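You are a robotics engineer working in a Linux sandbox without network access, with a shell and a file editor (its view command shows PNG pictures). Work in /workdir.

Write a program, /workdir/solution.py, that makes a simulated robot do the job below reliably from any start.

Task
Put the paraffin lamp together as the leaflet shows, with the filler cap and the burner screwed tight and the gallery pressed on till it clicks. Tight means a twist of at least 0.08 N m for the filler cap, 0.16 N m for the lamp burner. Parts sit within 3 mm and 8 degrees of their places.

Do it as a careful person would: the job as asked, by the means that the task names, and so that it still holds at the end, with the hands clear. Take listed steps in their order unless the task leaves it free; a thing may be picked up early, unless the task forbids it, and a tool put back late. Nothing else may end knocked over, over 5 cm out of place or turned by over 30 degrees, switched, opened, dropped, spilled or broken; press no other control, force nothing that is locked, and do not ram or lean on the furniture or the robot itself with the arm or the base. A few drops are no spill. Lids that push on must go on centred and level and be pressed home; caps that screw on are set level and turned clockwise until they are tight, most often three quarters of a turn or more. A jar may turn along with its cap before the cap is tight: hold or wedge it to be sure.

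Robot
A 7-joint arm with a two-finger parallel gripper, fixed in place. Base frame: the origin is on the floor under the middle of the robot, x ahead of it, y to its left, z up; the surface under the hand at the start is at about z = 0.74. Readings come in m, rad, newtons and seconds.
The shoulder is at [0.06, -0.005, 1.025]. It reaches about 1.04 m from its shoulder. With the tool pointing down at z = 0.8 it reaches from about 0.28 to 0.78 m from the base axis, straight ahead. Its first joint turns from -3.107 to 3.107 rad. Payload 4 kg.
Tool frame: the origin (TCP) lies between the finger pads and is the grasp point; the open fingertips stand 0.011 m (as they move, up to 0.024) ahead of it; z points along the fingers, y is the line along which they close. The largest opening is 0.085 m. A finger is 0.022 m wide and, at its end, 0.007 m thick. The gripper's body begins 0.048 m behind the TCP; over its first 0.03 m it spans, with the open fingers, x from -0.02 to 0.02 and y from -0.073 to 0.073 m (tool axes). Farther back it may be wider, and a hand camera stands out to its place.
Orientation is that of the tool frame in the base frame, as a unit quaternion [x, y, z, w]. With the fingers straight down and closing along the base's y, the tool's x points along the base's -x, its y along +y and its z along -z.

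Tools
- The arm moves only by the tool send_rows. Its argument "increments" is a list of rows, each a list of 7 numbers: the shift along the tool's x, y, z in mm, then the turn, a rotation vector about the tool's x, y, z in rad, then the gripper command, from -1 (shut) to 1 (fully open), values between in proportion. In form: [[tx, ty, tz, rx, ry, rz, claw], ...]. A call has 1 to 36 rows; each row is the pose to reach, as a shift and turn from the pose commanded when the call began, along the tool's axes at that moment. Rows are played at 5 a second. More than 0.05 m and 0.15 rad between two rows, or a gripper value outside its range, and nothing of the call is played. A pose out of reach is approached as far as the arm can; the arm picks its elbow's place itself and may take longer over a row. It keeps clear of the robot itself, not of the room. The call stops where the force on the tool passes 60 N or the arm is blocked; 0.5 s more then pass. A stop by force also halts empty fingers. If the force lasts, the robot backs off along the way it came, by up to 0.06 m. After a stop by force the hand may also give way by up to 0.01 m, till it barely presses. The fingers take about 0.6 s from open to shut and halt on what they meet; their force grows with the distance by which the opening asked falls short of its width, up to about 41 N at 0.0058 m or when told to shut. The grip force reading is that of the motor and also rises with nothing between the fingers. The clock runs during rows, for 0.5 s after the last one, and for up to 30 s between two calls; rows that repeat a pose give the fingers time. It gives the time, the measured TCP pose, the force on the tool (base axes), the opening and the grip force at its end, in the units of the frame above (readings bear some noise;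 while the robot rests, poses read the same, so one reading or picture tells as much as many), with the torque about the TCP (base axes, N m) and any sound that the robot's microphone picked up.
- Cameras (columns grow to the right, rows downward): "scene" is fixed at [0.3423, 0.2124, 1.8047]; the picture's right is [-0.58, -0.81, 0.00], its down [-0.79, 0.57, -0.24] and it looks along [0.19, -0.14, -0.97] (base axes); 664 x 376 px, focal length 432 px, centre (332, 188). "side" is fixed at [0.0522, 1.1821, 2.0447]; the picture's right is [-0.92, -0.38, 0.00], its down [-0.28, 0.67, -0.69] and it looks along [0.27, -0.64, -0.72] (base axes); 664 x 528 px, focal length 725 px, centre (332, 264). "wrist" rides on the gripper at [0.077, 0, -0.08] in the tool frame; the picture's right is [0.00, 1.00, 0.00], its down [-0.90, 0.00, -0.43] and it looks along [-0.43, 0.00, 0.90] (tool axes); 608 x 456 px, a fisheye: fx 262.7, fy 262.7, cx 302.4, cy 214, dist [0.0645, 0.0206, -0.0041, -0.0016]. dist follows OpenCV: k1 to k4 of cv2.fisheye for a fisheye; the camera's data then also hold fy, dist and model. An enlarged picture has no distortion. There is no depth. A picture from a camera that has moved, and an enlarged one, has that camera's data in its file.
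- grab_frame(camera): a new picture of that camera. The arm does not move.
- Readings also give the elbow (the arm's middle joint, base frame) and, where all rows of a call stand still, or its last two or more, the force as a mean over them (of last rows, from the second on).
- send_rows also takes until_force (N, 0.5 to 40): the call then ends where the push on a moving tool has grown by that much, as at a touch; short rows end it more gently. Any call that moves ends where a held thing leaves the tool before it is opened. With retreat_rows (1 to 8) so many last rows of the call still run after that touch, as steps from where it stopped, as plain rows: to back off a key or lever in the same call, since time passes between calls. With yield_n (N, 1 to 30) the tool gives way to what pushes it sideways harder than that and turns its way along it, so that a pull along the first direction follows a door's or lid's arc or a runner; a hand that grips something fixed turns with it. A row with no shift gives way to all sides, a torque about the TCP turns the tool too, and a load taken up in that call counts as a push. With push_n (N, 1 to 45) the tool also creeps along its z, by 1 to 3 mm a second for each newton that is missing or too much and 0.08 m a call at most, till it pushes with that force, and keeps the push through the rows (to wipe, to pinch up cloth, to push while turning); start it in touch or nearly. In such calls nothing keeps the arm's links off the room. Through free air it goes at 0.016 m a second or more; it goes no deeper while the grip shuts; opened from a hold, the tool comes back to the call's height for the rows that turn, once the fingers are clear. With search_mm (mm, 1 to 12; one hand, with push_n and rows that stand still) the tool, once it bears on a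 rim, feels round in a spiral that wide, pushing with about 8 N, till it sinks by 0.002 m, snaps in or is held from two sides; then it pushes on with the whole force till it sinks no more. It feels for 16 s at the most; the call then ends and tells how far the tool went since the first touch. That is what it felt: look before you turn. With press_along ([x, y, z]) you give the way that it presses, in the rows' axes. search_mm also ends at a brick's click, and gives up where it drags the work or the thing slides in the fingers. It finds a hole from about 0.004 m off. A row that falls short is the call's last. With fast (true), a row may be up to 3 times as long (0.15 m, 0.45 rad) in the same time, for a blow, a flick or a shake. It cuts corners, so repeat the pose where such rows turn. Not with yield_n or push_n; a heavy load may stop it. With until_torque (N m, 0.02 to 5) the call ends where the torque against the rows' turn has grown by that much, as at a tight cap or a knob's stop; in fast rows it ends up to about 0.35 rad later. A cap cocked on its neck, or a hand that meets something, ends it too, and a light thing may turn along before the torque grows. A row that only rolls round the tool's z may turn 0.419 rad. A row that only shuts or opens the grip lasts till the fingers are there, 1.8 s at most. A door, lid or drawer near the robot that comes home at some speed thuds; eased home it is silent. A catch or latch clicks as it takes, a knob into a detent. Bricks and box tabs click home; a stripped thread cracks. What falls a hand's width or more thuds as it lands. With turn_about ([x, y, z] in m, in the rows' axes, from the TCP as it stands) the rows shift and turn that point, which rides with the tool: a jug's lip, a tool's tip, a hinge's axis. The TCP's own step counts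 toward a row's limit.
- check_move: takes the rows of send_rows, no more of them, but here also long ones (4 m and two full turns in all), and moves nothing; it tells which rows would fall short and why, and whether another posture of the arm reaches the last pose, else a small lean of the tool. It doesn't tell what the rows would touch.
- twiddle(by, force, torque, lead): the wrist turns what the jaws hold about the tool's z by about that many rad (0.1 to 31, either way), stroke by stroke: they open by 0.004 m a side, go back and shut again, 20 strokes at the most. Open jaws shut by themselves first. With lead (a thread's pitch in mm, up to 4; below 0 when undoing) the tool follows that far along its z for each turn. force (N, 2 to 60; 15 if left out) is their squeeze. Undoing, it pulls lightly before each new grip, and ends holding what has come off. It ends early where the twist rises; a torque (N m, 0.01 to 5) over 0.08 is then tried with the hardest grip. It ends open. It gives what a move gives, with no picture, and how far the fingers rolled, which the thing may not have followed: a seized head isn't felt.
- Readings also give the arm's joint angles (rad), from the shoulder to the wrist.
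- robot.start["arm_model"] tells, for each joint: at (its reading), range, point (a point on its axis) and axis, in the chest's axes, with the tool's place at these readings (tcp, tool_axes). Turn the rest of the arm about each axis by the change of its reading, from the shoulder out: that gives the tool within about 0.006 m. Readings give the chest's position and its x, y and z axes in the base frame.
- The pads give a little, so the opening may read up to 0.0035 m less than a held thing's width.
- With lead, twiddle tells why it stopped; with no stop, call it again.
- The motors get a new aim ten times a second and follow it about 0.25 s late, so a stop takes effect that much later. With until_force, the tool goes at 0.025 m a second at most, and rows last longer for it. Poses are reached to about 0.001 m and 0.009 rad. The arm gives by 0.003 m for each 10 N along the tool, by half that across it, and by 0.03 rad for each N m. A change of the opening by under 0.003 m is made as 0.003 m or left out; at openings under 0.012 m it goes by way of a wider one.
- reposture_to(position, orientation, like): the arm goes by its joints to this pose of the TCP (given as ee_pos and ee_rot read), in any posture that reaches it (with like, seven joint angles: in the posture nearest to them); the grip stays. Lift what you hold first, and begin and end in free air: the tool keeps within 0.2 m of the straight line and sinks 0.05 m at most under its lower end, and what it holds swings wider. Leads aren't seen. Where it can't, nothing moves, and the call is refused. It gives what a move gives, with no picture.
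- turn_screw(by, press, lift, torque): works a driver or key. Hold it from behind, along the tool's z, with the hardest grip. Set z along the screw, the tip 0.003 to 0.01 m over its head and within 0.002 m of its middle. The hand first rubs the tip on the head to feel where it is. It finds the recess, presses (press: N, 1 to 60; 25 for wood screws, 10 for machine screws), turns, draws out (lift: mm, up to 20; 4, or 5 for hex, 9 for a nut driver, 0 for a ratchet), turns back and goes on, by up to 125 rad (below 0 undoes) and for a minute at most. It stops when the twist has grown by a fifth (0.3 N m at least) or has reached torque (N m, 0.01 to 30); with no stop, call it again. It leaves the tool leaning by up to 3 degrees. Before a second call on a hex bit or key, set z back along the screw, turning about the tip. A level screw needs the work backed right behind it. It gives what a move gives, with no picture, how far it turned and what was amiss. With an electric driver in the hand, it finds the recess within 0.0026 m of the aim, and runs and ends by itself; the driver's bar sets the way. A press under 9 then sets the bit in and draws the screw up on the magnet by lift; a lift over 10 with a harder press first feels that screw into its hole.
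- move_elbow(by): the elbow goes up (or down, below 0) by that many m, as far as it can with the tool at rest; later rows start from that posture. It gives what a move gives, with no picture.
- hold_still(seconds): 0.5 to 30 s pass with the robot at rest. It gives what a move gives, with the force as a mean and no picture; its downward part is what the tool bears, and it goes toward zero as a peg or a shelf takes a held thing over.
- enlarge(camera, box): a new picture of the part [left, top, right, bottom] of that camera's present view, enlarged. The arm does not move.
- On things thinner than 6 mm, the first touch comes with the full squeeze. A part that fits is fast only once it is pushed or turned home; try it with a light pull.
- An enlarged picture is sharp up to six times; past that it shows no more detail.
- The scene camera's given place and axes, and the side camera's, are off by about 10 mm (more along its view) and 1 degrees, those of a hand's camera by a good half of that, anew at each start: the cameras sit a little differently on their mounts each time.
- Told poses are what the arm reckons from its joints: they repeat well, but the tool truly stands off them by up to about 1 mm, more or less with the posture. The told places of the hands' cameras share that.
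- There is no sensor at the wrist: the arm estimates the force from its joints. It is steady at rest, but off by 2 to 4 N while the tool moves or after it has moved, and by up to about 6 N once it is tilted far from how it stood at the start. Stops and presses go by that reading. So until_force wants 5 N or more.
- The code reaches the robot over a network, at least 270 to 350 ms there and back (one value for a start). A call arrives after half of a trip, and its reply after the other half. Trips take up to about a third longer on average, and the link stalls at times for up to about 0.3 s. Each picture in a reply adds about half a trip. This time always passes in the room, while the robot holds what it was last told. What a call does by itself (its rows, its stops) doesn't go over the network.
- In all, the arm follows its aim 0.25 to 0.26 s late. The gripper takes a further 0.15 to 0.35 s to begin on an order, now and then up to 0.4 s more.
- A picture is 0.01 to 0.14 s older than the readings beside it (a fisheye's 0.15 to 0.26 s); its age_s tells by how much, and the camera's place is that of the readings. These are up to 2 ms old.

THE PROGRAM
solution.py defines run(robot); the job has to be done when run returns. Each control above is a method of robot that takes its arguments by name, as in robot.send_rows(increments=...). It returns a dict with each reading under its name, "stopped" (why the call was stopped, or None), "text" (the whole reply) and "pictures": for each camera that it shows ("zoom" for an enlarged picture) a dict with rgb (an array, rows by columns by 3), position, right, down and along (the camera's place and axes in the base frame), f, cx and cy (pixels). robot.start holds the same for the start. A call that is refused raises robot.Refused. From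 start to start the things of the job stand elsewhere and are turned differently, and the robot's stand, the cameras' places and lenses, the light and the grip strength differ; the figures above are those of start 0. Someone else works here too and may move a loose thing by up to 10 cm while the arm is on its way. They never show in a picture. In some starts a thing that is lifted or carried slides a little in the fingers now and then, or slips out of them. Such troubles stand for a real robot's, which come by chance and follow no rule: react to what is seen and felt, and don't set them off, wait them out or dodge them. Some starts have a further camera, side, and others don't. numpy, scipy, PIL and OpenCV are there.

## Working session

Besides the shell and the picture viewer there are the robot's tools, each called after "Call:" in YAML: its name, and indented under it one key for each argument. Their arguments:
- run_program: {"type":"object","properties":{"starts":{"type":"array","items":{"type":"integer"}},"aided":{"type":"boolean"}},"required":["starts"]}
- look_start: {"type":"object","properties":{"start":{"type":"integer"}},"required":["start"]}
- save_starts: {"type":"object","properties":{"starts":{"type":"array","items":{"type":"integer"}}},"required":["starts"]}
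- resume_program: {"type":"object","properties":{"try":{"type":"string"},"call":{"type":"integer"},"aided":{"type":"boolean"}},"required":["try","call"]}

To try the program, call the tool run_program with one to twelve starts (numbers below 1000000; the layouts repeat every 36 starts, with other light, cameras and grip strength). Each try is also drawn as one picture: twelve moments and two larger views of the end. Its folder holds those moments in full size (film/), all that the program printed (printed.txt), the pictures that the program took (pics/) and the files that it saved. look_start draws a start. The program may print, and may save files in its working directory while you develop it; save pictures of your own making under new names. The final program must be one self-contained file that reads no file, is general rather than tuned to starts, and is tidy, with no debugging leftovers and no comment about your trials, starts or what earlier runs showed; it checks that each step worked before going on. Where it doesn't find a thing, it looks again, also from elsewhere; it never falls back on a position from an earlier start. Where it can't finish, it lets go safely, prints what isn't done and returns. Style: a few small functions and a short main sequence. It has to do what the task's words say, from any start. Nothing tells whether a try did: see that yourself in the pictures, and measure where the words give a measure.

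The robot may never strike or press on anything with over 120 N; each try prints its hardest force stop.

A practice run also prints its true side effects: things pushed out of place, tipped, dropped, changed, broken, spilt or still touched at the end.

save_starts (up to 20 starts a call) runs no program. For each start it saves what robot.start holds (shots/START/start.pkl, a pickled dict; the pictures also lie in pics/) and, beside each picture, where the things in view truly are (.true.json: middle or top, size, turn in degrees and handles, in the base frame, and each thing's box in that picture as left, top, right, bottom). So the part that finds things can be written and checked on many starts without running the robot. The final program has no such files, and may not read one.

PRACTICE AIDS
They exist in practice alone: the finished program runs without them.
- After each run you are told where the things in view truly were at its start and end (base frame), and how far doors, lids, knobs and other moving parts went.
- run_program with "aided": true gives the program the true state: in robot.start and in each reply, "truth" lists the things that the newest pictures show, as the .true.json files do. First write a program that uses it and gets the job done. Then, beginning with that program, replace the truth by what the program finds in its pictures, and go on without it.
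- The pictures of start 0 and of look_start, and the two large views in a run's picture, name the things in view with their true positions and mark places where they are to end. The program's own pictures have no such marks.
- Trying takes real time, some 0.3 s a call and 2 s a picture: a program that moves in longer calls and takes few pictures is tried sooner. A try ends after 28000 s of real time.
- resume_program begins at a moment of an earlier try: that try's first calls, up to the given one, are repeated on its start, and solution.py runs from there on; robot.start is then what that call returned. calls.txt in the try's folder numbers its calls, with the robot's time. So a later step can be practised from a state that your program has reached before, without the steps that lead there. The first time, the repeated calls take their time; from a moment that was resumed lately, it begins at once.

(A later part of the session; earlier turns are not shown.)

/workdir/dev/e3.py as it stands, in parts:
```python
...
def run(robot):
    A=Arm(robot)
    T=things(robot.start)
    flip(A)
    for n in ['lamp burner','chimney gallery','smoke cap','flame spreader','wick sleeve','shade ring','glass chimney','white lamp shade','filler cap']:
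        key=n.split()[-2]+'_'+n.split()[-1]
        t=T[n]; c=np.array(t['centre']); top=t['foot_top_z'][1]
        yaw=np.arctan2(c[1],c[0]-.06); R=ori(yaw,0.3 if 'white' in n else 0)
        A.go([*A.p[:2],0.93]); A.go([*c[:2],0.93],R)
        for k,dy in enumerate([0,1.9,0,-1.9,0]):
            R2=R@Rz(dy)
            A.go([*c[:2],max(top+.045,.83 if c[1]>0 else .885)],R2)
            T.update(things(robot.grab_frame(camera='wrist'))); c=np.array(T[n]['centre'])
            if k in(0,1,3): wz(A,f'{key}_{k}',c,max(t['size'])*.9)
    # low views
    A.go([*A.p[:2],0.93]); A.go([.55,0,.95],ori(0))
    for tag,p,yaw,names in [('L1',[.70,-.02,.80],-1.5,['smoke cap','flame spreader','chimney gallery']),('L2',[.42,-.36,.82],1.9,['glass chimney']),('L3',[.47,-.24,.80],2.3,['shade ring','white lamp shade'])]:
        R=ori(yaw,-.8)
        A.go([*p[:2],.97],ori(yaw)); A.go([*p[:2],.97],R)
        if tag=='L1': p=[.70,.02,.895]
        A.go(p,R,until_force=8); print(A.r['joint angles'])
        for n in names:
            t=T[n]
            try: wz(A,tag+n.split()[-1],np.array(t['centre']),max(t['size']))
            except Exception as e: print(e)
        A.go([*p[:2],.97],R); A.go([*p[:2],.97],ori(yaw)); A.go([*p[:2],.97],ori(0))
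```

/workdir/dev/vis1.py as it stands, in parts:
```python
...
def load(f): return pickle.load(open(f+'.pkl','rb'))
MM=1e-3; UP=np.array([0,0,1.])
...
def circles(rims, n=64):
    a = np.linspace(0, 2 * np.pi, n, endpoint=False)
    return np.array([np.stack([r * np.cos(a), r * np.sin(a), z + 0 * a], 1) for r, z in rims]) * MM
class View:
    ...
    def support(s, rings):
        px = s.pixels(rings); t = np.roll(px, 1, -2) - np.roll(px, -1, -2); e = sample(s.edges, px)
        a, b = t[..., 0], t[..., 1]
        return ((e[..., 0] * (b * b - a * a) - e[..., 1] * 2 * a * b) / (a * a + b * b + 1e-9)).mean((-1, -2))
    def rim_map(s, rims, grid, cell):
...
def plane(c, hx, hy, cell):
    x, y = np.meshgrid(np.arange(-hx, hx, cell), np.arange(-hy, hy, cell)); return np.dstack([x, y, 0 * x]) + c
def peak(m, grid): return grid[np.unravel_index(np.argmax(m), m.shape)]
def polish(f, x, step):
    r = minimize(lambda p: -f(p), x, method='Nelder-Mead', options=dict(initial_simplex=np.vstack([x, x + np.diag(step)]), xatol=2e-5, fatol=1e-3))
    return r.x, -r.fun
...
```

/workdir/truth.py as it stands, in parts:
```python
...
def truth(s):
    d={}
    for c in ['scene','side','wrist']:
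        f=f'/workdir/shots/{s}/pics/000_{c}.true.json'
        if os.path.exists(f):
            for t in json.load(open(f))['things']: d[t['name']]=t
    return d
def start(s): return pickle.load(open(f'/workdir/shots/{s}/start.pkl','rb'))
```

```bash
cd /workdir && cat dev/vis1.py && cat dev/cal1.py && cat truth.py mont.py && ls start0 start0/pics
```

```text
import numpy as np, cv2, pickle, time, sys
from scipy.spatial.transform import Rotation
from scipy.optimize import least_squares, minimize
sys.path.insert(0,'/workdir')
from truth import truth
np.set_printoptions(precision=2, suppress=True, linewidth=200)
def load(f): return pickle.load(open(f+'.pkl','rb'))
MM=1e-3; UP=np.array([0,0,1.])
def edge_field(rgb, blur=1.0):
    img = cv2.GaussianBlur(rgb.astype(np.float32), (0, 0), blur)
    gx, gy = cv2.Sobel(img, -1, 1, 0) / 8, cv2.Sobel(img, -1, 0, 1) / 8
    xx, yy, xy = (gx * gx).sum(2), (gy * gy).sum(2), (gx * gy).sum(2)
    return np.dstack([xx - yy, 2 * xy]) / (xx + yy + 1)[..., None] ** 0.75
def sample(img, px):
    flat = px.reshape(-1, px.shape[-2], 2).astype(np.float32)
    return cv2.remap(img, flat, None, cv2.INTER_LINEAR).reshape(*px.shape[:-1], -1)
def circles(rims, n=64):
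    a = np.linspace(0, 2 * np.pi, n, endpoint=False)
    return np.array([np.stack([r * np.cos(a), r * np.sin(a), z + 0 * a], 1) for r, z in rims]) * MM
class View:
    def __init__(s, pic, trim=np.zeros(6)):
        s.pic = pic; s.set(trim); s.edges = edge_field(pic['rgb'])
    def set(s,trim):
        pic=s.pic; told = np.array([pic['right'], pic['down'], pic['along']])
        s.eye = pic['position'] + trim[:3] @ told; s.axes = Rotation.from_rotvec(trim[3:]).as_matrix() @ told
    def pixels(s, P):
        d = (P - s.eye) @ s.axes.T; pic = s.pic
        if 'dist' in pic:
            r = np.hypot(d[..., 0], d[..., 1]) + 1e-9; t = np.arctan2(r, d[..., 2])
            k = t * np.polyval([*pic['dist'][::-1], 1], t * t) / r
        else: k = 1 / np.maximum(d[..., 2], 1e-3)
        return d[..., :2] * k[..., None] * pic['f'] + [pic['cx'], pic['cy']]
    def support(s, rings):
        px = s.pixels(rings); t = np.roll(px, 1, -2) - np.roll(px, -1, -2); e = sample(s.edges, px)
        a, b = t[..., 0], t[..., 1]
        return ((e[..., 0] * (b * b - a * a) - e[..., 1] * 2 * a * b) / (a * a + b * b + 1e-9)).mean((-1, -2))
    def rim_map(s, rims, grid, cell):
        total = 0
        for r, z in rims:
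            plan = sample(s.pic['rgb'], s.pixels(grid + UP * z * MM))
            e = edge_field(plan, 0.7)
            n = int(r * MM / cell) + 2; y, x = np.mgrid[-n:n + 1, -n:n + 1]
            w = np.maximum(0, 1 - abs(np.hypot(x, y) - r * MM / cell)); w /= w.sum(); a = 2 * np.arctan2(y, x)
            total = total + cv2.filter2D(e[..., 0], -1, w * np.cos(a)) + cv2.filter2D(e[..., 1], -1, w * np.sin(a))
        return total / len(rims)
def plane(c, hx, hy, cell):
    x, y = np.meshgrid(np.arange(-hx, hx, cell), np.arange(-hy, hy, cell)); return np.dstack([x, y, 0 * x]) + c
def peak(m, grid): return grid[np.unravel_index(np.argmax(m), m.shape)]
def polish(f, x, step):
    r = minimize(lambda p: -f(p), x, method='Nelder-Mead', options=dict(initial_simplex=np.vstack([x, x + np.diag(step)]), xatol=2e-5, fatol=1e-3))
    return r.x, -r.fun
FOUNT=[(61,76),(13.35,88.3),(15.65,88.3),(16.65,87.4),(3.9,129),(5.8,129),(6.9,127.8)]
from vis1 import *
def fit1(v,guess,half,zs):
    best=[]
    for dz in zs:
        ray=(guess+UP*.09-v.eye); c=guess+ray*dz/ray[2]
        g=plane(c,.066+half,.066+half,.0005); m=v.rim_map(FOUNT[:1],g,.0005)*2+v.rim_map(FOUNT[1:],g,.0005)*3
        m[np.linalg.norm(g-c,axis=2)>half]=0; best.append((m.max(),peak(m,g)))
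    p=max(best,key=lambda b:b[0])[1]; R=circles(FOUNT[:1]*2+FOUNT,96)
    return polish(lambda p:v.support(R+p),p,[3e-4,3e-4,1e-3])
out={}
for s in [0,3,6,11,15,17,19,22,27,31,33,35]:
    t0=time.time(); V=[View(load(f'/workdir/runs/008_start{s}/c{k}')['pic']) for k in range(8)]
    F0=np.array(truth(s)['green lamp fount']['centre']); F0[2]=.74
    fits=[fit1(v,F0,.02,np.arange(-.012,.0121,.003)) for v in V]
    seen=np.array([v.axes@(p+UP*.09-v.eye) for v,(p,_) in zip(V,fits)])
    def res(x):
        r=[]
        for v,c in zip(V,seen): v.set(x[:6]); r.append(v.eye+c@v.axes-UP*.09-x[6:])
        return np.r_[np.ravel(r)/.0003,x[:3]/.006,x[3:6]/.012]
    x=least_squares(res,np.r_[np.zeros(6),F0],x_scale=.01).x; res(x)
    for it in range(2):
        R=circles(FOUNT[:1]*2+FOUNT,96)
        fits=[polish(lambda p:v.support(R+p),v.eye+c@v.axes-UP*.09,[3e-4,3e-4,1e-3]) for v,c in zip(V,seen)]
        seen=np.array([v.axes@(p+UP*.09-v.eye) for v,(p,_) in zip(V,fits)])
        x=least_squares(res,x,x_scale=.01).x; r=res(x)[:24].reshape(8,3)*.3
    print(s,'trim',x[:6]*1000,'F-truth',(x[6:]-F0)*1000,'rms',r.std(0),'max',abs(r).max(0),'sc',np.array([f[1] for f in fits]).round(1),round(time.time()-t0,1))
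    if s in(0,6): print(r.T)
    out[s]=x
pickle.dump(out,open('trims.pkl','wb'))
import json,os,pickle
def truth(s):
    d={}
    for c in ['scene','side','wrist']:
        f=f'/workdir/shots/{s}/pics/000_{c}.true.json'
        if os.path.exists(f):
            for t in json.load(open(f))['things']: d[t['name']]=t
    return d
def start(s): return pickle.load(open(f'/workdir/shots/{s}/start.pkl','rb'))
import cv2,numpy as np,sys
def mont(files,out,cols=3,w=608,h=456,label=True):
    ims=[]
    for f in files:
        i=cv2.imread(f) if isinstance(f,str) else f
        if i is None: i=np.zeros((h,w,3),np.uint8)
        s=min(w/i.shape[1],h/i.shape[0]); i=cv2.resize(i,None,fx=s,fy=s,interpolation=cv2.INTER_AREA if s<1 else cv2.INTER_CUBIC)
        c=np.zeros((h,w,3),np.uint8); c[:i.shape[0],:i.shape[1]]=i[:h,:w]
        if label and isinstance(f,str): cv2.putText(c,f.split('/')[-1],(4,14),0,0.45,(0,255,0),1)
        ims.append(c)
    while len(ims)%cols: ims.append(np.zeros((h,w,3),np.uint8))
    cv2.imwrite(out,np.vstack([np.hstack(ims[i:i+cols]) for i in range(0,len(ims),cols)]))
if __name__=='__main__':
    cols=int(sys.argv[2]); w=int(sys.argv[3])
    mont(sys.argv[4:],sys.argv[1],cols,w,w*3//4)
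start0:
pics

start0/pics:
000_scene.json
000_scene.png
000_side.json
000_side.png
000_wrist.json
000_wrist.png
```

View /workdir/start0/pics/000_side.png

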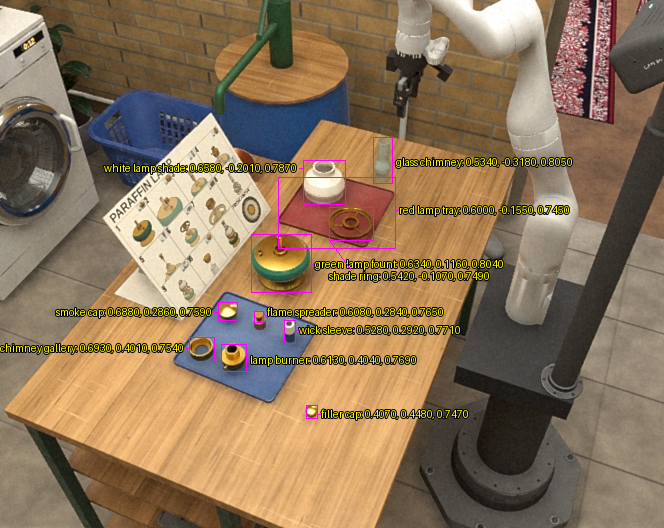

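```bash
cd /workdir && ls runs/008_start0 && python3 mont.py v/a.png 3 608 runs/008_start0/s{0,1,2,3,4}.png runs/008_start0/sz2.png && ls v pics | head -80
```

```text
c0.pkl
c0.png
c1.pkl
c1.png
c2.pkl
c2.png
c3.pkl
c3.png
c4.pkl
c4.png
c5.pkl
c5.png
c6.pkl
c6.png
c7.pkl
c7.png
calls.txt
film
film.png
pics
printed.txt
s0.pkl
s0.png
s1.pkl
s1.png
s2.pkl
s2.png
s3.pkl
s3.png
s4.pkl
s4.png
solution.py
sz0.pkl
sz0.png
sz1.pkl
sz1.png
sz2.pkl
sz2.png
sz3.pkl
sz3.png
sz4.pkl
sz4.png
pics:

v:
a.png
leaf.png
m.png
scene0.png
scene1.png
scene2.png
scene3.png
```

View /workdir/v/a.png

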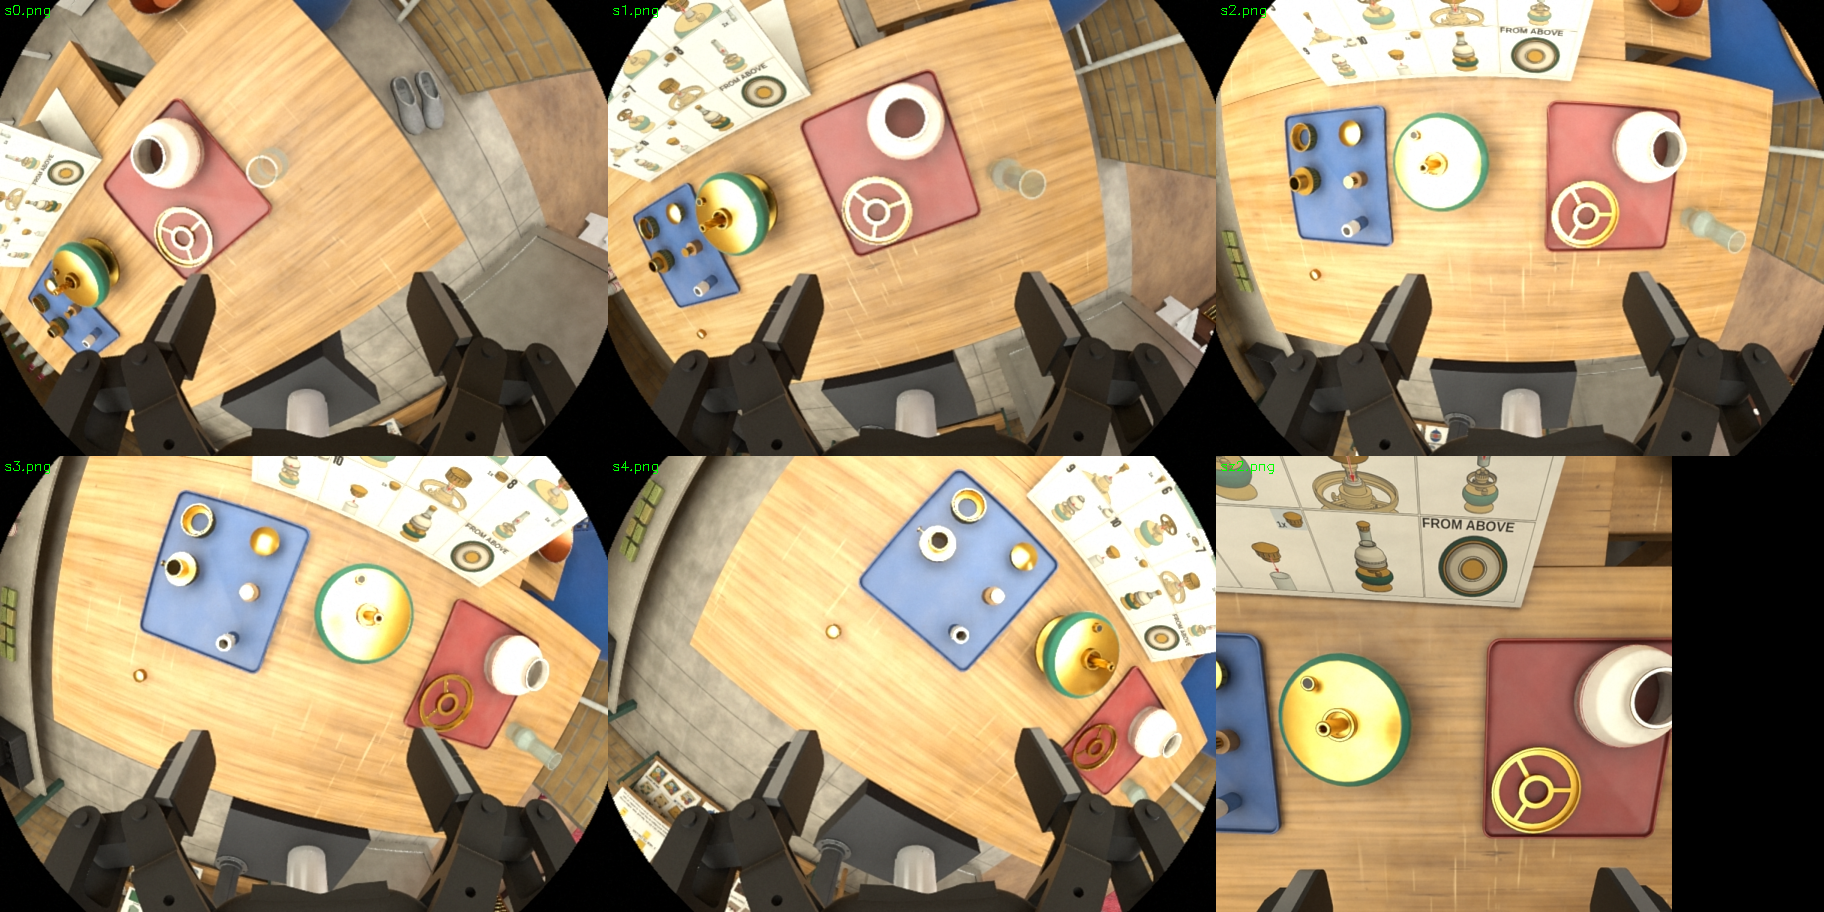

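```bash
cd /workdir && cat dev/prof.py | head -60; cat dev/rz.py | head -40; python3 mont.py v/a.png 4 456 runs/008_start0/c{0,1,2,3,4,5,6,7}.png; python3 - <<'E'
from truth import *
s=start(0); print(s['arm_model']); print(s.keys())
print(truth(0)['green lamp fount'])
E
```

```text
from vis0 import *
def sideview(pic,m,c,half,px,axis=np.array([0,0,1.]),z0=0,step=5):
    cp,A=cam(pic,m); v=cp-c; ex=np.cross(axis,v); ex/=np.linalg.norm(ex)
    im=ortho(pic,m,c,ex,-axis,half,px)[...,::-1].copy(); n=im.shape[0]
    for k in range(-int(half*1000)//step*step,int(half*1000)+1,step):
        p=int(round((k/1000+half)/px))
        cv2.line(im,(p,0),(p,12),(255,255,0),1); cv2.putText(im,str(k),(p-8,24),0,.35,(255,0,255),1)
        cv2.line(im,(0,p),(12,p),(255,255,0),1); cv2.putText(im,str(int(round(z0*1000-k))),(14,p+4),0,.35,(255,0,255),1)
        for j in range(-int(half*1000)//step*step,int(half*1000)+1,step): cv2.circle(im,(p,int(round((j/1000+half)/px))),1,(255,0,255),-1)
    return im
def overlay(pic,m,c,rims,s=2,axis=None):
    im=cv2.resize(pic['rgb'][...,::-1],None,fx=s,fy=s,interpolation=cv2.INTER_CUBIC)
    for r,z in rims:
        P=circ([0,0,z/1000],r/1000,48)
        if axis is not None: P=P@axis.T
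        for u in proj(pic,m,P+c): cv2.circle(im,tuple(np.round((u+.5)*s-.5).astype(int)),1,(255,0,0),-1)
    return im
if __name__=='__main__':
    x=np.load('m2.npy'); m=x[:6]; R='/workdir/runs/005_start2/'
    a=sideview(load(R+'f4_z')['pic'],m,np.array([*x[7:9],.81]),.08,.16/900,z0=.07,step=10)
    b=sideview(load(R+'ft4_z')['pic'],m,np.array([*x[7:9],.845]),.03,.06/900,z0=.105)
    cv2.imwrite('../v/m.png',np.hstack([a[:900,:900],b[:900,:900]]))
from prof import *
from scipy.optimize import minimize
import scipy.ndimage as ni
def grads(pic,s=1.):
    f=cv2.GaussianBlur(pic['rgb'].astype('f4'),(0,0),s); return np.dstack([cv2.Sobel(f,-1,1,0)/8,cv2.Sobel(f,-1,0,1)/8])
def score(pic,G,m,P):
    u=proj(pic,m,P); t=np.roll(u,-1,-2)-np.roll(u,1,-2); t/=np.linalg.norm(t,axis=-1)[...,None]
    U=u.reshape(-1,u.shape[-2],2).astype('f4')
    g=np.concatenate([cv2.remap(G[...,k:k+3].copy(),U[...,0],U[...,1],cv2.INTER_LINEAR) for k in (0,3)],-1).reshape(*u.shape[:-1],6)
    gn=np.linalg.norm(g[...,:3]*t[...,1:]-g[...,3:]*t[...,:1],axis=-1); gt=np.linalg.norm(g[...,:3]*t[...,:1]+g[...,3:]*t[...,1:],axis=-1)
    return (np.sqrt(gn)-np.sqrt(gt)).mean(-1)
def analyse(files,m,c,rim,rmax,zs,name):
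    pics=[load(f)['pic'] for f in files]; G=[grads(p) for p in pics]; cs=[]
    for p,g in zip(pics,G):
        s=np.arange(-.004,.004,.0001); best=[]
        for dx in s:
            C=np.array(c)+np.stack([0*s+dx,s,0*s],1)
            best.append(sum(score(p,g,m,C[:,None]+circ([0,0,z/1000],r/1000)) for r,z in rim))
        i,j=np.unravel_index(np.argmax(best),(len(s),len(s))); cs.append(np.array(c)+[s[i],s[j],0])
    print(name,(np.array(cs)-c)[:,:2].ravel()*1000)
    rs=np.arange(2,rmax,.1); M=np.zeros((len(zs),len(rs)))
    for p,g,cc in zip(pics,G,cs):
        for i,z in enumerate(zs): M[i]+=score(p,g,m,cc+[0,0,z/1000]+circ([0,0,0],1)[None]*rs[:,None,None]/1000)/len(pics)
    pk=np.argwhere((M==ni.maximum_filter(M,(9,5)))&(M>.7)); pk=sorted(pk,key=lambda k:-M[tuple(k)])[:12]
    print('   ',' '.join('(%.1f,%.1f):%.1f'%(rs[j],zs[i],M[i,j]) for i,j in pk))
    return cs
if __name__=='__main__':
  x=np.load('m2.npy'); m=x[:6]; R='/workdir/runs/007_start2/'
  for n,c,rim,rmax,h in [('lamp_burner',[.6,.195,.744],[(12.2,50)],30,50),('chimney_gallery',[.68,.195,.744],[(26,20)],30,20),('smoke_cap',[.68,.08,.744],[(22,23)],26,30),('flame_spreader',[.6,.075,.747],[(10,37)],18,37),('wick_sleeve',[.52,.08,.744],[(7.6,55)],15,55),('shade_ring',[.552,-.318,.744],[(21.5,11)],62,11),('glass_chimney',[.493,-.447,.744],[(17.5,130)],28,130),('lamp_shade',[.656,-.425,.744],[(26,86)],60,86),('filler_cap',[.433,.271,.74],[(11.8,12)],15,15)]:
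    analyse([R+f'{n}_{k}_z' for k in (0,1,3)],m,np.array(c)+[-.001,0,0],rim,rmax,np.arange(max(-3,h-65),h+4,.25),n)
  R='/workdir/runs/005_start2/'
  analyse([R+f'ft{k}_z' for k in (0,1,2,6,7)],m,np.array([*x[7:9],.74]),[(6.9,128.7),(5.6,130)],20,np.arange(74,134,.25),'tube')
  analyse([R+f'f{k}_z' for k in (0,1,2,6,7)],m,np.array([*x[7:9],.74]),[(61.1,76.3)],76,np.arange(50,95,.25),'disc')
{'at': [-0.05009, 0.3927, 0.7292, 1.38754, -0.25936, 1.457, -2.37173], 'range': [[-3.05433, 3.05433], [-2.19911, 2.19911], [-3.05433, 3.05433], [0.03491, 2.53073], [-3.05433, 3.05433], [-2.04204, 2.04204], [-3.05433, 3.05433]], 'point': [[0.06, 0.0, -0.1284], [0.0597, -0.0054, 0.0], [0.1398, -0.0158, 0.1944], [0.2244, -0.0152, 0.3871], [0.3772, -0.1549, 0.3621], [0.4529, -0.228, 0.3502], [0.4532, -0.228, 0.1827]], 'axis': [[0.0, 0.0, 1.0], [0.05, 0.9987, 0.0], [-0.3822, 0.0192, -0.9239], [0.6521, 0.714, -0.255], [-0.7134, 0.6917, 0.1123], [0.6961, 0.718, -0.0002], [-0.0007, 0.001, 1.0]], 'slides': [False, False, False, False, False, False, False], 'tcp': [0.4533, -0.2282, 0.0407], 'tool_axes': [[-1.0, 0.0001, -0.0007], [0.0001, 1.0, -0.001], [0.0007, -0.001, -1.0]]}
dict_keys(['stopped', 'text', 'clock', 'ee_pos', 'ee_rot', 'ft_force', 'moment', 'grip_width', 'finger_force', 'joint angles', 'elbow', 'chest position', 'chest axes', 'pictures', 'arm_model'])
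{'name': 'green lamp fount', 'centre': [0.634, 0.116, 0.804], 'size': [0.144, 0.144, 0.129], 'yaw': 79.0, 'tilt': 0, 'foot_top_z': [0.74, 0.869], 'box': [448, 215, 526, 294]}
```

View /workdir/v/a.png

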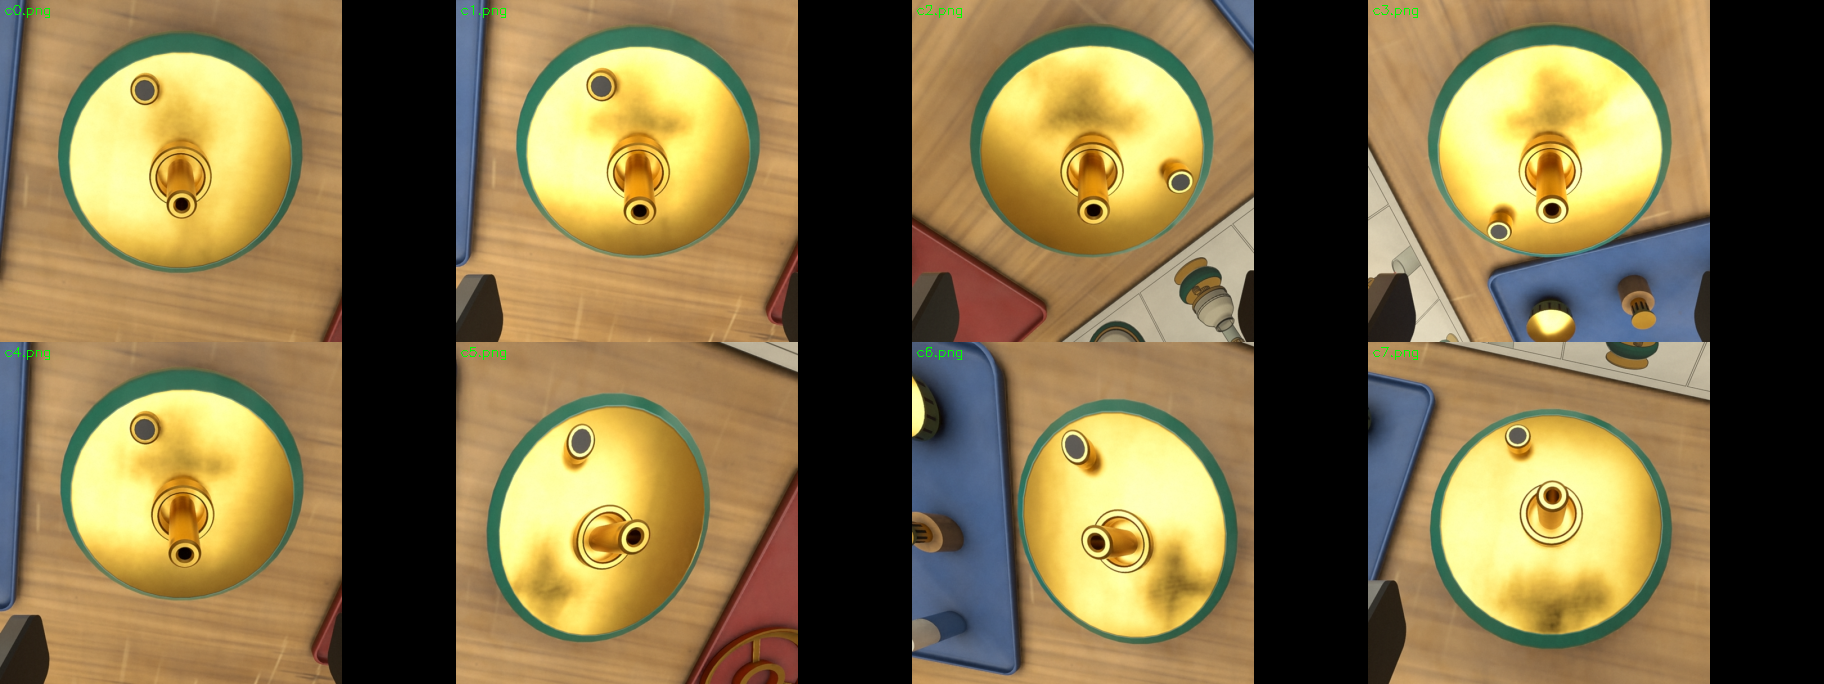

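```bash
cd /workdir/dev && sed -i 's/^FOUNT=.*/FOUNT=[(61.3,75.7),(13.4,87.95),(15.8,87.95),(16.75,87.0),(3.92,129),(5.82,129),(6.97,127.7)]/' vis1.py && cat > neck.py <<'E'
from vis1 import *
import scipy.ndimage as ni
T=pickle.load(open('trims.pkl','rb'))
Ms=[]
for s in [0,3,6,11,15,17]:
    x=T[s]; V=[View(load(f'/workdir/runs/008_start{s}/c{k}')['pic'],x[:6]) for k in range(8)]
    F=x[6:]; best=[]
    for z in range(84,104,2):
        g=plane(F,.07,.07,.0005); m=sum(v.rim_map([(5.2,z),(7.2,z)],g,.0005) for v in V); m[np.linalg.norm(g-F,axis=2)<.03]=0
        best.append((m.max(),z,peak(m,g)))
    _,z,p=max(best,key=lambda b:b[0]); p=p+UP*z*MM
    y,sc=polish(lambda y:sum(v.support(circles([(y[3]*1000,0),(y[4]*1000,0)])+y[:3]) for v in V),np.r_[p,.0052,.0072],[3e-4]*5)
    d=y[:3]-F
    print(s,'off',np.hypot(*d[:2])*1000,'z',d[2]*1000,'r',y[3:]*1000,'dir',np.degrees(np.arctan2(d[1],d[0])),'yaw',truth(s)['green lamp fount']['yaw'],sc/8)
    rs=np.arange(2,12,.1); zs=np.arange(-20,3,.25)
    M=np.array([[np.mean([v.support(circles([(r,z)])+y[:3]) for v in V]) for r in rs] for z in zs[-30:]])
    pk=np.argwhere((M==ni.maximum_filter(M,(7,5)))&(M>.5)); print('   ',' '.join('(%.1f,%.1f):%.1f'%(rs[j],zs[-30:][i],M[i,j]) for i,j in pk))
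E
time python3 neck.py
```

```text
0 off 47.81326655158228 z 85.08465828840217 r [4.9 7.2] dir 33.750553353551325 yaw 79.0 6.538144628731968
    (11.9,-4.5):0.8 (7.3,-0.8):6.1 (6.3,0.2):7.1 (4.9,0.5):7.7
3 off 48.22548761817132 z 83.4653755505932 r [5.62 5.63] dir -134.17511735366094 yaw -89.0 6.186428567533662
    (11.9,-4.5):1.1 (5.6,0.0):6.2 (4.7,1.8):6.6 (6.4,1.8):5.4
6 off 47.89884670546558 z 86.00175940343779 r [4.92 6.22] dir 45.05380444386446 yaw 90.0 7.399596321816578
    (11.9,-4.5):0.8 (7.2,-1.2):5.9 (4.9,0.0):7.5 (6.2,0.0):7.2 (5.5,2.0):6.0
11 off 47.75086261869681 z 84.19669968583132 r [5.84 5.83] dir -134.98329468441284 yaw -90.0 5.894427284180896
    (11.1,-4.5):0.8 (11.7,1.0):0.7 (4.9,1.5):7.1 (6.2,1.5):6.6 (7.1,2.8):4.4
15 off 47.836488301112134 z 85.82959060468743 r [4.87 6.24] dir -88.63467137230217 yaw -44.0 7.41796788813012
    (11.9,-2.8):1.0 (6.9,-2.0):5.4 (5.7,-1.8):6.7 (7.3,-1.0):5.6 (6.3,-0.2):7.1 (4.9,0.2):7.7
17 off 48.32581985482921 z 85.09185554771159 r [5.56 5.55] dir -134.51617340520636 yaw -90.0 6.238929832200494
    (11.9,-4.5):0.8 (11.7,-1.0):0.8 (5.6,0.0):6.2 (6.6,0.5):5.2
real	0m27.473s
user	0m27.428s
sys	0m0.088s
```

```bash
mkdir -p /workdir/dev && cd /workdir/dev && cat > main.py <<'E'
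"""Assemble the paraffin lamp."""
from dataclasses import dataclass

import cv2
import numpy as np
from scipy.optimize import least_squares, minimize
from scipy.spatial.transform import Rotation
import pickle, time  #DBG
np.set_printoptions(precision=2, suppress=True, linewidth=200)  #DBG
LOG = open('log.txt', 'w')  #DBG
def log(*a): print(*a, file=LOG, flush=True)  #DBG

MM = 1e-3
UP = np.array([0, 0, 1.0])
SHOULDER = np.array([0.06, 0, 1.025])
WRIST_REACH, WRIST_TO_TCP = 0.70, 0.31
OPEN = 0.085


@dataclass(eq=False)
class Part:
    name: str
    rims: list
    height: float
    radius: float
    width: float = 0
    depth: float = 0
    seat: float = 0
    lean: float = 0


FOUNT = Part("green lamp fount", [(61.3, 75.7), (61.3, 75.7), (13.4, 88), (15.8, 88), (16.75, 87), (3.9, 129), (5.8, 129), (7, 127.7)], 129, 72)
NECK = [(4.9, 86), (6.25, 85.8), (7.25, 84.8)]
CAP = Part("filler cap", [(11.6, 12.5)], 15, 12, 24, 10, 77)
WICK = Part("wick sleeve", [(7.6, 55), (10.1, 55), (11.2, 53.8), (11.4, 30)], 55, 12, 23, 18, 77)
BURNER = Part("lamp burner", [(11.7, 50), (14.3, 50), (26, 29)], 50, 36, 30, 16, 78.5)
SPREADER = Part("flame spreader", [(9.9, 36.8)], 37, 14, 20, 10, 112)
RING = Part("shade ring", [(15.5, 11), (21.8, 11), (54.4, 11), (56.7, 11), (46.5, 3.7)], 11, 57, 43.6, 7, 107.5)
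GALLERY = Part("chimney gallery", [(25.9, 20), (23.8, 20), (22.1, 18.2), (15.5, 5)], 20, 26, 52, 13, 118.5)
CHIMNEY = Part("glass chimney", [(18, 130), (15.8, 130)], 130, 26, 36, 30, 123.5)
SHADE = Part("white lamp shade", [(28.8, 85.5), (25.6, 85.5)], 86, 56, 57, 11, 111, 0.8)
SMOKE = Part("smoke cap", [(21.9, 22.8)], 30, 22, 43, 17, 243.5)
PARTS = [CAP, WICK, BURNER, SPREADER, RING, GALLERY, CHIMNEY, SHADE, SMOKE]


def edge_field(rgb, blur=1.0):
    img = cv2.GaussianBlur(rgb.astype(np.float32), (0, 0), blur)
    gx, gy = cv2.Sobel(img, -1, 1, 0) / 8, cv2.Sobel(img, -1, 0, 1) / 8
    xx, yy, xy = (gx * gx).sum(2), (gy * gy).sum(2), (gx * gy).sum(2)
    return np.dstack([xx - yy, 2 * xy]) / (xx + yy + 1)[..., None] ** 0.75


def sample(img, px):
    flat = px.reshape(-1, px.shape[-2], 2).astype(np.float32)
    return cv2.remap(img, flat, None, cv2.INTER_LINEAR).reshape(*px.shape[:-1], -1)


def circles(rims, n=96):
    a = np.linspace(0, 2 * np.pi, n, endpoint=False)
    return np.array([np.stack([r * np.cos(a), r * np.sin(a), z + 0 * a], 1) for r, z in rims]) * MM


def plane(centre, half, cell):
    x, y = np.meshgrid(np.arange(-half, half, cell), np.arange(-half, half, cell))
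    return np.dstack([x, y, 0 * x]) + centre


def polish(score, start, step):
    simplex = np.vstack([start, start + np.diag(step)])
    best = minimize(lambda x: -score(x), start, method="Nelder-Mead", options=dict(initial_simplex=simplex, xatol=2e-5, fatol=1e-3))
    return best.x, -best.fun


class Camera:
    def __init__(self, data, trim):
        self.data = data
        self.correct(trim)

    def correct(self, trim):
        told = np.array([self.data[k] for k in ("right", "down", "along")])
        self.eye = self.data["position"] + trim[:3] @ told
        self.axes = Rotation.from_rotvec(trim[3:]).as_matrix() @ told

    def pixels(self, points):
        d, data = (points - self.eye) @ self.axes.T, self.data
        if "dist" in data:
            r = np.hypot(d[..., 0], d[..., 1]) + 1e-9
            t = np.arctan2(r, d[..., 2])
            scale = t * np.polyval([*data["dist"][::-1], 1], t * t) / r
        else:
            scale = 1 / np.maximum(d[..., 2], MM)
        return d[..., :2] * scale[..., None] * data["f"] + [data["cx"], data["cy"]]


class View(Camera):
    def __init__(self, data, trim):
        super().__init__(data, trim)
        self.edges = edge_field(data["rgb"])

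    def support(self, rings):
        px = self.pixels(rings)
        a, b = np.moveaxis(np.roll(px, 1, -2) - np.roll(px, -1, -2), -1, 0)
        e = sample(self.edges, px)
        return ((e[..., 0] * (b * b - a * a) - e[..., 1] * 2 * a * b) / (a * a + b * b + 1e-9)).mean((-1, -2))

    def rim_map(self, rims, grid, cell):
        total = 0
        for r, z in rims:
            e = edge_field(sample(self.data["rgb"], self.pixels(grid + UP * z * MM)), 0.7)
            n = int(r * MM / cell) + 2
            y, x = np.mgrid[-n:n + 1, -n:n + 1]
            ring, a = np.maximum(0, 1 - abs(np.hypot(x, y) - r * MM / cell)), 2 * np.arctan2(y, x)
            total += (cv2.filter2D(e[..., 0], -1, ring * np.cos(a)) + cv2.filter2D(e[..., 1], -1, ring * np.sin(a))) / ring.sum()
        return total / len(rims)


def locate(views, rims, guess, reach, rises=(0,), free_height=False):
    cell, found = 0.5 * MM, []
    for rise in rises:
        grid = plane(guess + UP * rise, reach + (max(rims)[0] + 3) * MM, cell)
        score = sum(v.rim_map(rims, grid, cell) for v in views)
        score[np.linalg.norm((grid - guess)[..., :2], axis=2) > reach] = -9
        found.append((score.max(), grid.reshape(-1, 3)[score.argmax()]))
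    start, rings = max(found, key=lambda f: f[0])[1], circles(rims)
    n = 3 if free_height else 2
    x, score = polish(lambda x: np.mean([v.support(rings + np.r_[x, start[n:]]) for v in views]), start[:n], [0.3 * MM] * n)
    return np.r_[x, start[n:]], score


def tool_axes(yaw, lean=0.0):
    return Rotation.from_euler("yz", [-lean, yaw]).as_matrix() @ np.diag([1.0, -1, -1])


def azimuth(p):
    return np.arctan2(p[1] - SHOULDER[1], p[0] - SHOULDER[0])


def heading(yaw):
    return np.array([np.cos(yaw), np.sin(yaw), 0])


def fingertip(width):
    return np.sqrt(0.0568 ** 2 - (width / 2 - 0.00544) ** 2) - 0.03203


def in_reach(p, R):
    return np.linalg.norm(p - WRIST_TO_TCP * R[:, 2] - SHOULDER) < WRIST_REACH


class Arm:
    def __init__(self, robot):
        self.robot, self.claw, self.trim = robot, 1.0, np.zeros(6)
        self.read(robot.start)
        pic = robot.start["pictures"]["wrist"]
        self.lens = {k: pic[k] for k in ("f", "cx", "cy", "dist")}
        self.size = np.array(pic["rgb"].shape[1::-1])
        self.mount = {k: self.R.T @ pic[k] for k in ("right", "down", "along")}
        self.offset = self.R.T @ (pic["position"] - self.p)
        self.n = 0  #DBG

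    def read(self, reply):
        self.last, self.p = reply, np.array(reply["ee_pos"])
        self.R = Rotation.from_quat(reply["ee_rot"]).as_matrix()
        return reply

    def move(self, p, R=None, step=0.04, **how):
        R = self.R if R is None else R
        shift, turn = self.R.T @ (p - self.p), Rotation.from_matrix(self.R.T @ R).as_rotvec()
        n = int(min(36, np.ceil(max(1, np.linalg.norm(shift) / step, np.linalg.norm(turn) / 0.13))))
        rows = [[*(shift / MM * k / n).tolist(), *(turn * k / n).tolist(), self.claw] for k in range(1, n + 1)]
        reply = self.read(self.robot.send_rows(increments=rows, **how))
        log('   move', p * 1e3, 'err', (self.p - p) * 1e3, 'rot', Rotation.from_matrix(self.R @ R.T).as_rotvec() * 1e3, 'F', reply['ft_force'], 'q', np.array(reply['joint angles']), 'w', reply['grip_width'], reply['stopped'] or '', how or '')  #DBG
        return reply

    def settle(self, p, R):
        for _ in range(3):
            self.move(p, R)
            if np.linalg.norm(self.p - p) < 0.4 * MM:
                break

    def jaws(self, width):
        self.claw = float(np.clip(2 * width / OPEN - 1, -1, 1))
        reply = self.read(self.robot.send_rows(increments=[[0, 0, 0, 0, 0, 0, self.claw]]))
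        log('   jaws', width, reply['grip_width'], reply['finger_force'], reply['ft_force'])  #DBG
        return reply["grip_width"]

    def unfold(self, p, yaw, lean):
        R = tool_axes(yaw, lean)
        turn = azimuth(p - WRIST_TO_TCP * R[:, 2])
        self.read(self.robot.reposture_to(position=p.tolist(), orientation=Rotation.from_matrix(R).as_quat().tolist(), like=[turn, 0.7, 0, 1.3, 0, 1.1 - lean, yaw - turn]))

    def look(self, points=None, tag=''):
        if points is None:
            r = self.robot.grab_frame(camera="wrist"); pic = r["pictures"]["wrist"]
        else:
            told = dict(self.lens, position=self.p + self.R @ self.offset, **{k: self.R @ v for k, v in self.mount.items()})
            px = Camera(told, self.trim).pixels(points).reshape(-1, 2)
            middle, half = (px.min(0) + px.max(0)) / 2, max(np.ptp(px, axis=0).max() / 2 + 6, 38)
            middle = np.clip(middle, 20, self.size - 20)
            box = [*np.maximum(middle - half, 0).tolist(), *np.minimum(middle + half, self.size).tolist()]
            r = self.robot.enlarge(camera="wrist", box=box); pic = r["pictures"]["zoom"]
        self.truth = r.get('truth')  #DBG
        self.n += 1; name = f'{self.n:03d}_{tag}'.replace(' ', '_')  #DBG
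        pickle.dump(dict(pic=pic, p=self.p, R=self.R, trim=self.trim, truth=r.get('truth'), w=self.last['grip_width']), open(name + '.pkl', 'wb'))  #DBG
        cv2.imwrite(name + '.jpg', pic['rgb'][..., ::-1])  #DBG
        return View(pic, self.trim)


def around(foot, rims, margin):
    return circles([(r + margin / MM, z) for r, z in rims], 16) + foot


def calibrate(arm, foot):
    yaw, top = azimuth(foot), foot + UP * 0.19
    out, side = heading(yaw), heading(yaw + np.pi / 2)
    poses = [(top + UP * 0.06, 0, 0), (top, 1.8, 0), (top, 0, 0), (top, -1.8, 0), (top - 0.077 * out + 0.05 * side, 0, 0), (top - 0.077 * out - 0.05 * side, 0, 0), (top - 0.05 * out, 0, 0.7)]
    views, seen = [], []
    for p, turn, lean in poses:
        arm.move(p, tool_axes(yaw + turn, lean))
        view = arm.look(around(foot, FOUNT.rims, 0.015), 'cal')
        at, score = locate([view], FOUNT.rims, foot, 0.022, np.arange(-12, 13, 3) * MM, True)
        views.append(view)
        seen.append(view.axes @ (at + UP * 0.09 - view.eye))
        log('cal', at * 1e3, score)  #DBG

    def misfit(x):
        for view in views:
            view.correct(x[:6])
        gaps = [v.eye + s @ v.axes - UP * 0.09 - x[6:] for v, s in zip(views, seen)]
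        return np.r_[np.ravel(gaps) / (0.3 * MM), x[:3] / 0.006, x[3:6] / 0.012]

    x = least_squares(misfit, np.r_[arm.trim, foot], x_scale=0.01, loss="soft_l1").x
    log('trim', x * 1e3, 'res', misfit(x)[:-6].reshape(-1, 3).T * .3)  #DBG
    arm.trim, foot = x[:6], x[6:]
    spots = [foot + 0.048 * heading(a) for a in np.arange(0, 2 * np.pi, 0.01)]
    score = sum(v.support(np.array(spots)[:, None, None] + circles(NECK, 32)) for v in views)
    neck, score = locate(views, NECK, spots[score.argmax()], 0.003)
    log('neck', (neck - foot) * 1e3, np.linalg.norm(neck - foot), score)  #DBG
    return foot, neck


def grasp_point(part, foot, yaw, lean):
    R = tool_axes(yaw, lean)
    edge = 0.0077 * min(1, lean / 0.8)
    low = (0.011 - edge) * np.sin(lean)
    return foot + UP * ((part.height - part.depth) * MM + low) + edge * R[:, 0] - fingertip(part.width * MM) * R[:, 2]


def hand_balls(opening):
    half, tip = opening / 2 / MM, fingertip(opening) / MM
    fingers = [(0, s * y, z, r) for s in (-1, 1) for y, z, r in ((half + 2, tip - 12, 12), (half + 16, -18, 16), (half / 2 + 32, -55, 20))]
    return np.array(fingers + [(0, 0, -70, 24), (0, 0, -110, 45), (0, 0, -170, 50), (0, 0, -240, 50), (80, 0, -92, 30)]) * MM


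def clearance(p, R, opening, posts):
    balls = hand_balls(opening)
    centres = p + balls[:, :3] @ R.T
    gaps = [np.hypot(np.maximum(0, np.linalg.norm((centres - top)[:, :2], axis=1) - radius), np.maximum(0, centres[:, 2] - top[2])) - balls[:, 3] for top, radius in posts]
    return np.min(gaps, initial=1)


def choose_pose(part, foot, leans, posts, rise):
    options = []
    for lean in leans:
        for turn in np.arange(-2.4, 2.41, 0.2):
            yaw = azimuth(foot) + turn
            p, R = grasp_point(part, foot, yaw, lean), tool_axes(yaw, lean)
            if in_reach(p, R) and in_reach(p + UP * rise, R):
                gap = clearance(p, R, opening(part), posts)
                options.append((min(gap, 0.02) / 0.01 - 0.2 * abs(turn) - lean, yaw, lean, gap))
    log('  pose', max(options))  #DBG
    return max(options)[1:3]


def opening(part):
    return min(OPEN, (part.width + 14) * MM)


def things(r):  #DBG
    tr = r['truth'] if 'truth' in r else r  #DBG
    return {t['name']: t for t in (tr['things'] if isinstance(tr, dict) else tr)}  #DBG


class Job:
    def __init__(self, robot):
        self.arm, self.places, self.fitted = Arm(robot), {}, [FOUNT]

    def posts(self, but):
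        posts = [(foot + UP * p.height * MM, p.radius * MM) for p, foot in self.places.items() if p is not but and p not in self.fitted]
        return posts + [(self.lamp + UP * 0.076, 0.072), (self.lamp + UP * 0.129, 0.007)]

    def top(self):
        return self.lamp[2] + max(p.seat + p.height for p in self.fitted) * MM

    def travel(self, p, R, hang=0.025):
        arm = self.arm
        z = max(self.top(), self.lamp[2] + 0.135) + hang + 0.015
        if arm.p[2] < z - 0.003:
            arm.move(np.r_[arm.p[:2], z])
        arm.move(np.r_[p[:2], max(z, p[2])], R)
        if p[2] < z:
            arm.move(p, R, until_force=15) if False else arm.move(p, R)

    def pick(self, part):
        arm, foot = self.arm, self.places[part]
        target = self.neck if part is CAP else self.lamp
        high = np.r_[target[:2], self.top() + 0.02]
        leans = [l for l in np.arange(part.lean, 0.95, 0.1) if in_reach(grasp_point(part, high, azimuth(high), l), tool_axes(azimuth(high), l))]
        yaw, lean = choose_pose(part, foot, leans, self.posts(part), 0.16)
        R = tool_axes(yaw, lean)
        over = foot + UP * (part.height * MM + 0.16) - R @ arm.offset
        over[2] = max(over[2], self.lamp[2] + 0.17)
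        self.travel(over, R)
        views = [arm.look(around(foot, part.rims, 0.015), part.name + ' over')]
        foot, score = locate(views, part.rims, foot, 0.012, (-0.002, 0, 0.002))
        log('  over', foot * 1e3, score)  #DBG
        p = grasp_point(part, foot, yaw, lean)
        arm.jaws(opening(part))
        self.travel(p + UP * (part.depth * MM + 0.015), R) if False else (arm.move(np.r_[p[:2], arm.p[2]], R), arm.move(p + UP * (part.depth * MM + 0.015), R))
        views.append(arm.look(around(foot, part.rims, 0.008), part.name + ' hover'))
        foot, score = locate(views, part.rims, foot, 0.004, np.arange(-4, 5) * MM, True)
        log('  hover', foot * 1e3, score, 'table', self.lamp[2] * 1e3)  #DBG
        p = grasp_point(part, foot, yaw, lean)
        arm.move(p, R, until_force=10)
        arm.settle(p, R)
        at, score = locate([arm.look(around(foot, part.rims + [(part.radius, 0)], 0.004), part.name + ' last')], part.rims, foot, 0.004)
        log('  last', (at - foot) * 1e3, score)  #DBG
        width = arm.jaws(0)
        at, score = locate([arm.look(around(foot, part.rims + [(part.radius, 0)], 0.004), part.name + ' grip')], part.rims, foot, 0.004)
        log('  grip', (at - foot) * 1e3, score, 'in tool', arm.R.T @ (at - arm.p) * 1e3)  #DBG
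        return arm.R.T @ (at - arm.p), arm.R.T, lean

    def place(self, part, held, axes, lean):
        arm = self.arm
        target = self.neck if part is CAP else self.lamp
        seat = target + UP * part.seat * MM
        yaw = choose_pose(part, seat, [lean], self.posts(part), 0.05)[0] if part is CAP else azimuth(target)
        R = tool_axes(yaw, lean)
        hang = -(R @ held)[2]
        above = np.r_[target[:2], self.top() + 0.012]
        self.travel(above - heading(yaw) * (part.radius * MM + 0.04) - R @ held, R, hang)
        rings = circles(part.rims)
        view = arm.look(arm.p + (around(0, part.rims + [(part.radius, 0)], 0.004) @ axes.T + held) @ arm.R.T, part.name + ' held')
        def score(x):
            top = UP * part.height * MM
            return view.support(arm.p + ((rings - top) @ (Rotation.from_rotvec([0, x[3] * 20, 0]).as_matrix() @ axes).T + axes @ top + held + x[:3]) @ arm.R.T)
        x, s = polish(score, np.zeros(4), [0.3 * MM] * 4)
        log('  held', x[:3] * 1e3, 'pitch deg', np.degrees(x[3] * 20), s, score(np.zeros(4)))  #DBG
        if part is CAP:
            rims = NECK
        elif part is SMOKE:
            rims = [(r, z + CHIMNEY.seat) for r, z in CHIMNEY.rims]
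        else:
            rims = [(r, z + p.seat) for p in self.fitted for r, z in p.rims if p is not CAP]
        view = arm.look(around(target, rims, 0.008), part.name + ' target')
        at, s = locate([view], rims, target, 0.006)
        log('  target', (at - target) * 1e3, s)  #DBG
        for p in self.fitted:  #DBG
            if p is not CAP:  #DBG
                a, s = locate([view], [(r, z + p.seat) for r, z in p.rims], self.lamp, 0.004); log('     by', p.name, (a - self.lamp) * 1e3, s)  #DBG
        if part is not CAP:
            self.lamp = at
        above, seat = np.r_[at[:2], above[2]], np.r_[at[:2], seat[2]]
        arm.move(above - R @ held, R)
        entry = np.r_[at[:2], self.lamp[2] + 0.09] if part is CAP else above - UP * 0.008
        arm.settle(entry - R @ held, R)
        arm.look(around(entry, [(part.radius, 0), (part.radius, part.height), (part.radius, -20)], 0.004), part.name + ' entry')
        r = arm.move(seat + UP * 0.008 - R @ held, R, step=0.003, until_force=7)
        if not r['stopped']:
            r = arm.move(seat - UP * 0.006 - R @ held, R, step=0.0006, until_force=6)
        log('  SEAT', part.name, (arm.p + arm.R @ held - self.lamp) * 1e3, r['text'])  #DBG
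        arm.look(around(seat, [(part.radius, 0), (part.radius, part.height)], 0.01), part.name + ' seated')
        if part is GALLERY:
            r = arm.read(arm.robot.send_rows(increments=[[0, 0, 0, 0, 0, 0, -1]] * 15, push_n=30, press_along=(arm.R.T @ -UP).tolist()))
            log('  PRESS', (arm.p + arm.R @ held - self.lamp) * 1e3, r['text'])  #DBG
        if part in (CAP, BURNER):
            if lean > 0.01 or part is CAP:
                arm.jaws(opening(part))
                foot = arm.p + arm.R @ held
                if part is CAP:
                    yaw = np.arctan2(*(self.neck - self.lamp)[1::-1])
                    yaw = azimuth(foot) + (yaw - azimuth(foot) + np.pi / 2) % np.pi - np.pi / 2
                arm.move(arm.p + UP * 0.07)
                p, R = grasp_point(part, np.r_[at[:2], foot[2]], yaw, 0), tool_axes(yaw)
                arm.move(p + UP * 0.07, R); arm.move(p + UP * .01, R); arm.settle(p, R)
            for k in range(3):
                r = arm.read(arm.robot.twiddle(by=8, force=20, torque=0.13 if part is CAP else 0.24, lead=2))
                log('  TWIDDLE', r['text'])  #DBG
                arm.look(around(seat, [(part.radius, 0), (part.radius, part.height)], 0.01), part.name + ' twiddled')
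                log('  truth', things(arm.truth).get(part.name), things(arm.truth).get(FOUNT.name))  #DBG
                if r['stopped']: break
        arm.jaws(opening(part))
        self.fitted.append(part)
        arm.move(arm.p + UP * (part.depth * MM + 0.02)) if part is not SHADE else arm.move(arm.p + UP * .08)
        view = arm.look(around(seat, part.rims, 0.012), part.name + ' done')
        got, s = locate([view], part.rims, seat, 0.004, np.arange(-4, 5) * MM, True)
        log('  done', (got - np.r_[at[:2], self.lamp[2]]) * 1e3, s)  #DBG
        log('  truth', things(arm.truth).get(part.name), things(arm.truth).get(FOUNT.name))  #DBG


def run(robot):
    job = Job(robot)
    arm = job.arm
    T = things(robot.start)
    for part in [FOUNT] + PARTS:
        t = T[part.name]
        job.places[part] = np.r_[t['centre'][:2], t['foot_top_z'][0]]
    foot = job.places[FOUNT]
    if 'side' in robot.start['pictures']:  #DBG
        u = Camera(robot.start['pictures']['side'], np.zeros(6)).pixels(arm.p + UP * .07)  #DBG
        robot.enlarge(camera='side', box=[float(u[0] - 70), float(max(0, u[1] - 70)), float(u[0] + 70), float(u[1] + 70)])  #DBG
    arm.move(np.r_[arm.p[:2], 1.14])
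    arm.unfold(np.r_[SHOULDER[:2], 1.14] + 0.45 * heading(azimuth(foot)), azimuth(foot), 0.17)
    job.lamp, job.neck = calibrate(arm, foot)
    for part in PARTS:
        log('==', part.name, arm.last['clock'])  #DBG
        job.place(part, *job.pick(part))
    arm.move(arm.p + UP * 0.02 - heading(azimuth(arm.p)) * 0.15)
E
cp main.py ../solution.py && python3 -c "import ast;ast.parse(open('main.py').read())"
```

```text
(no output)
```

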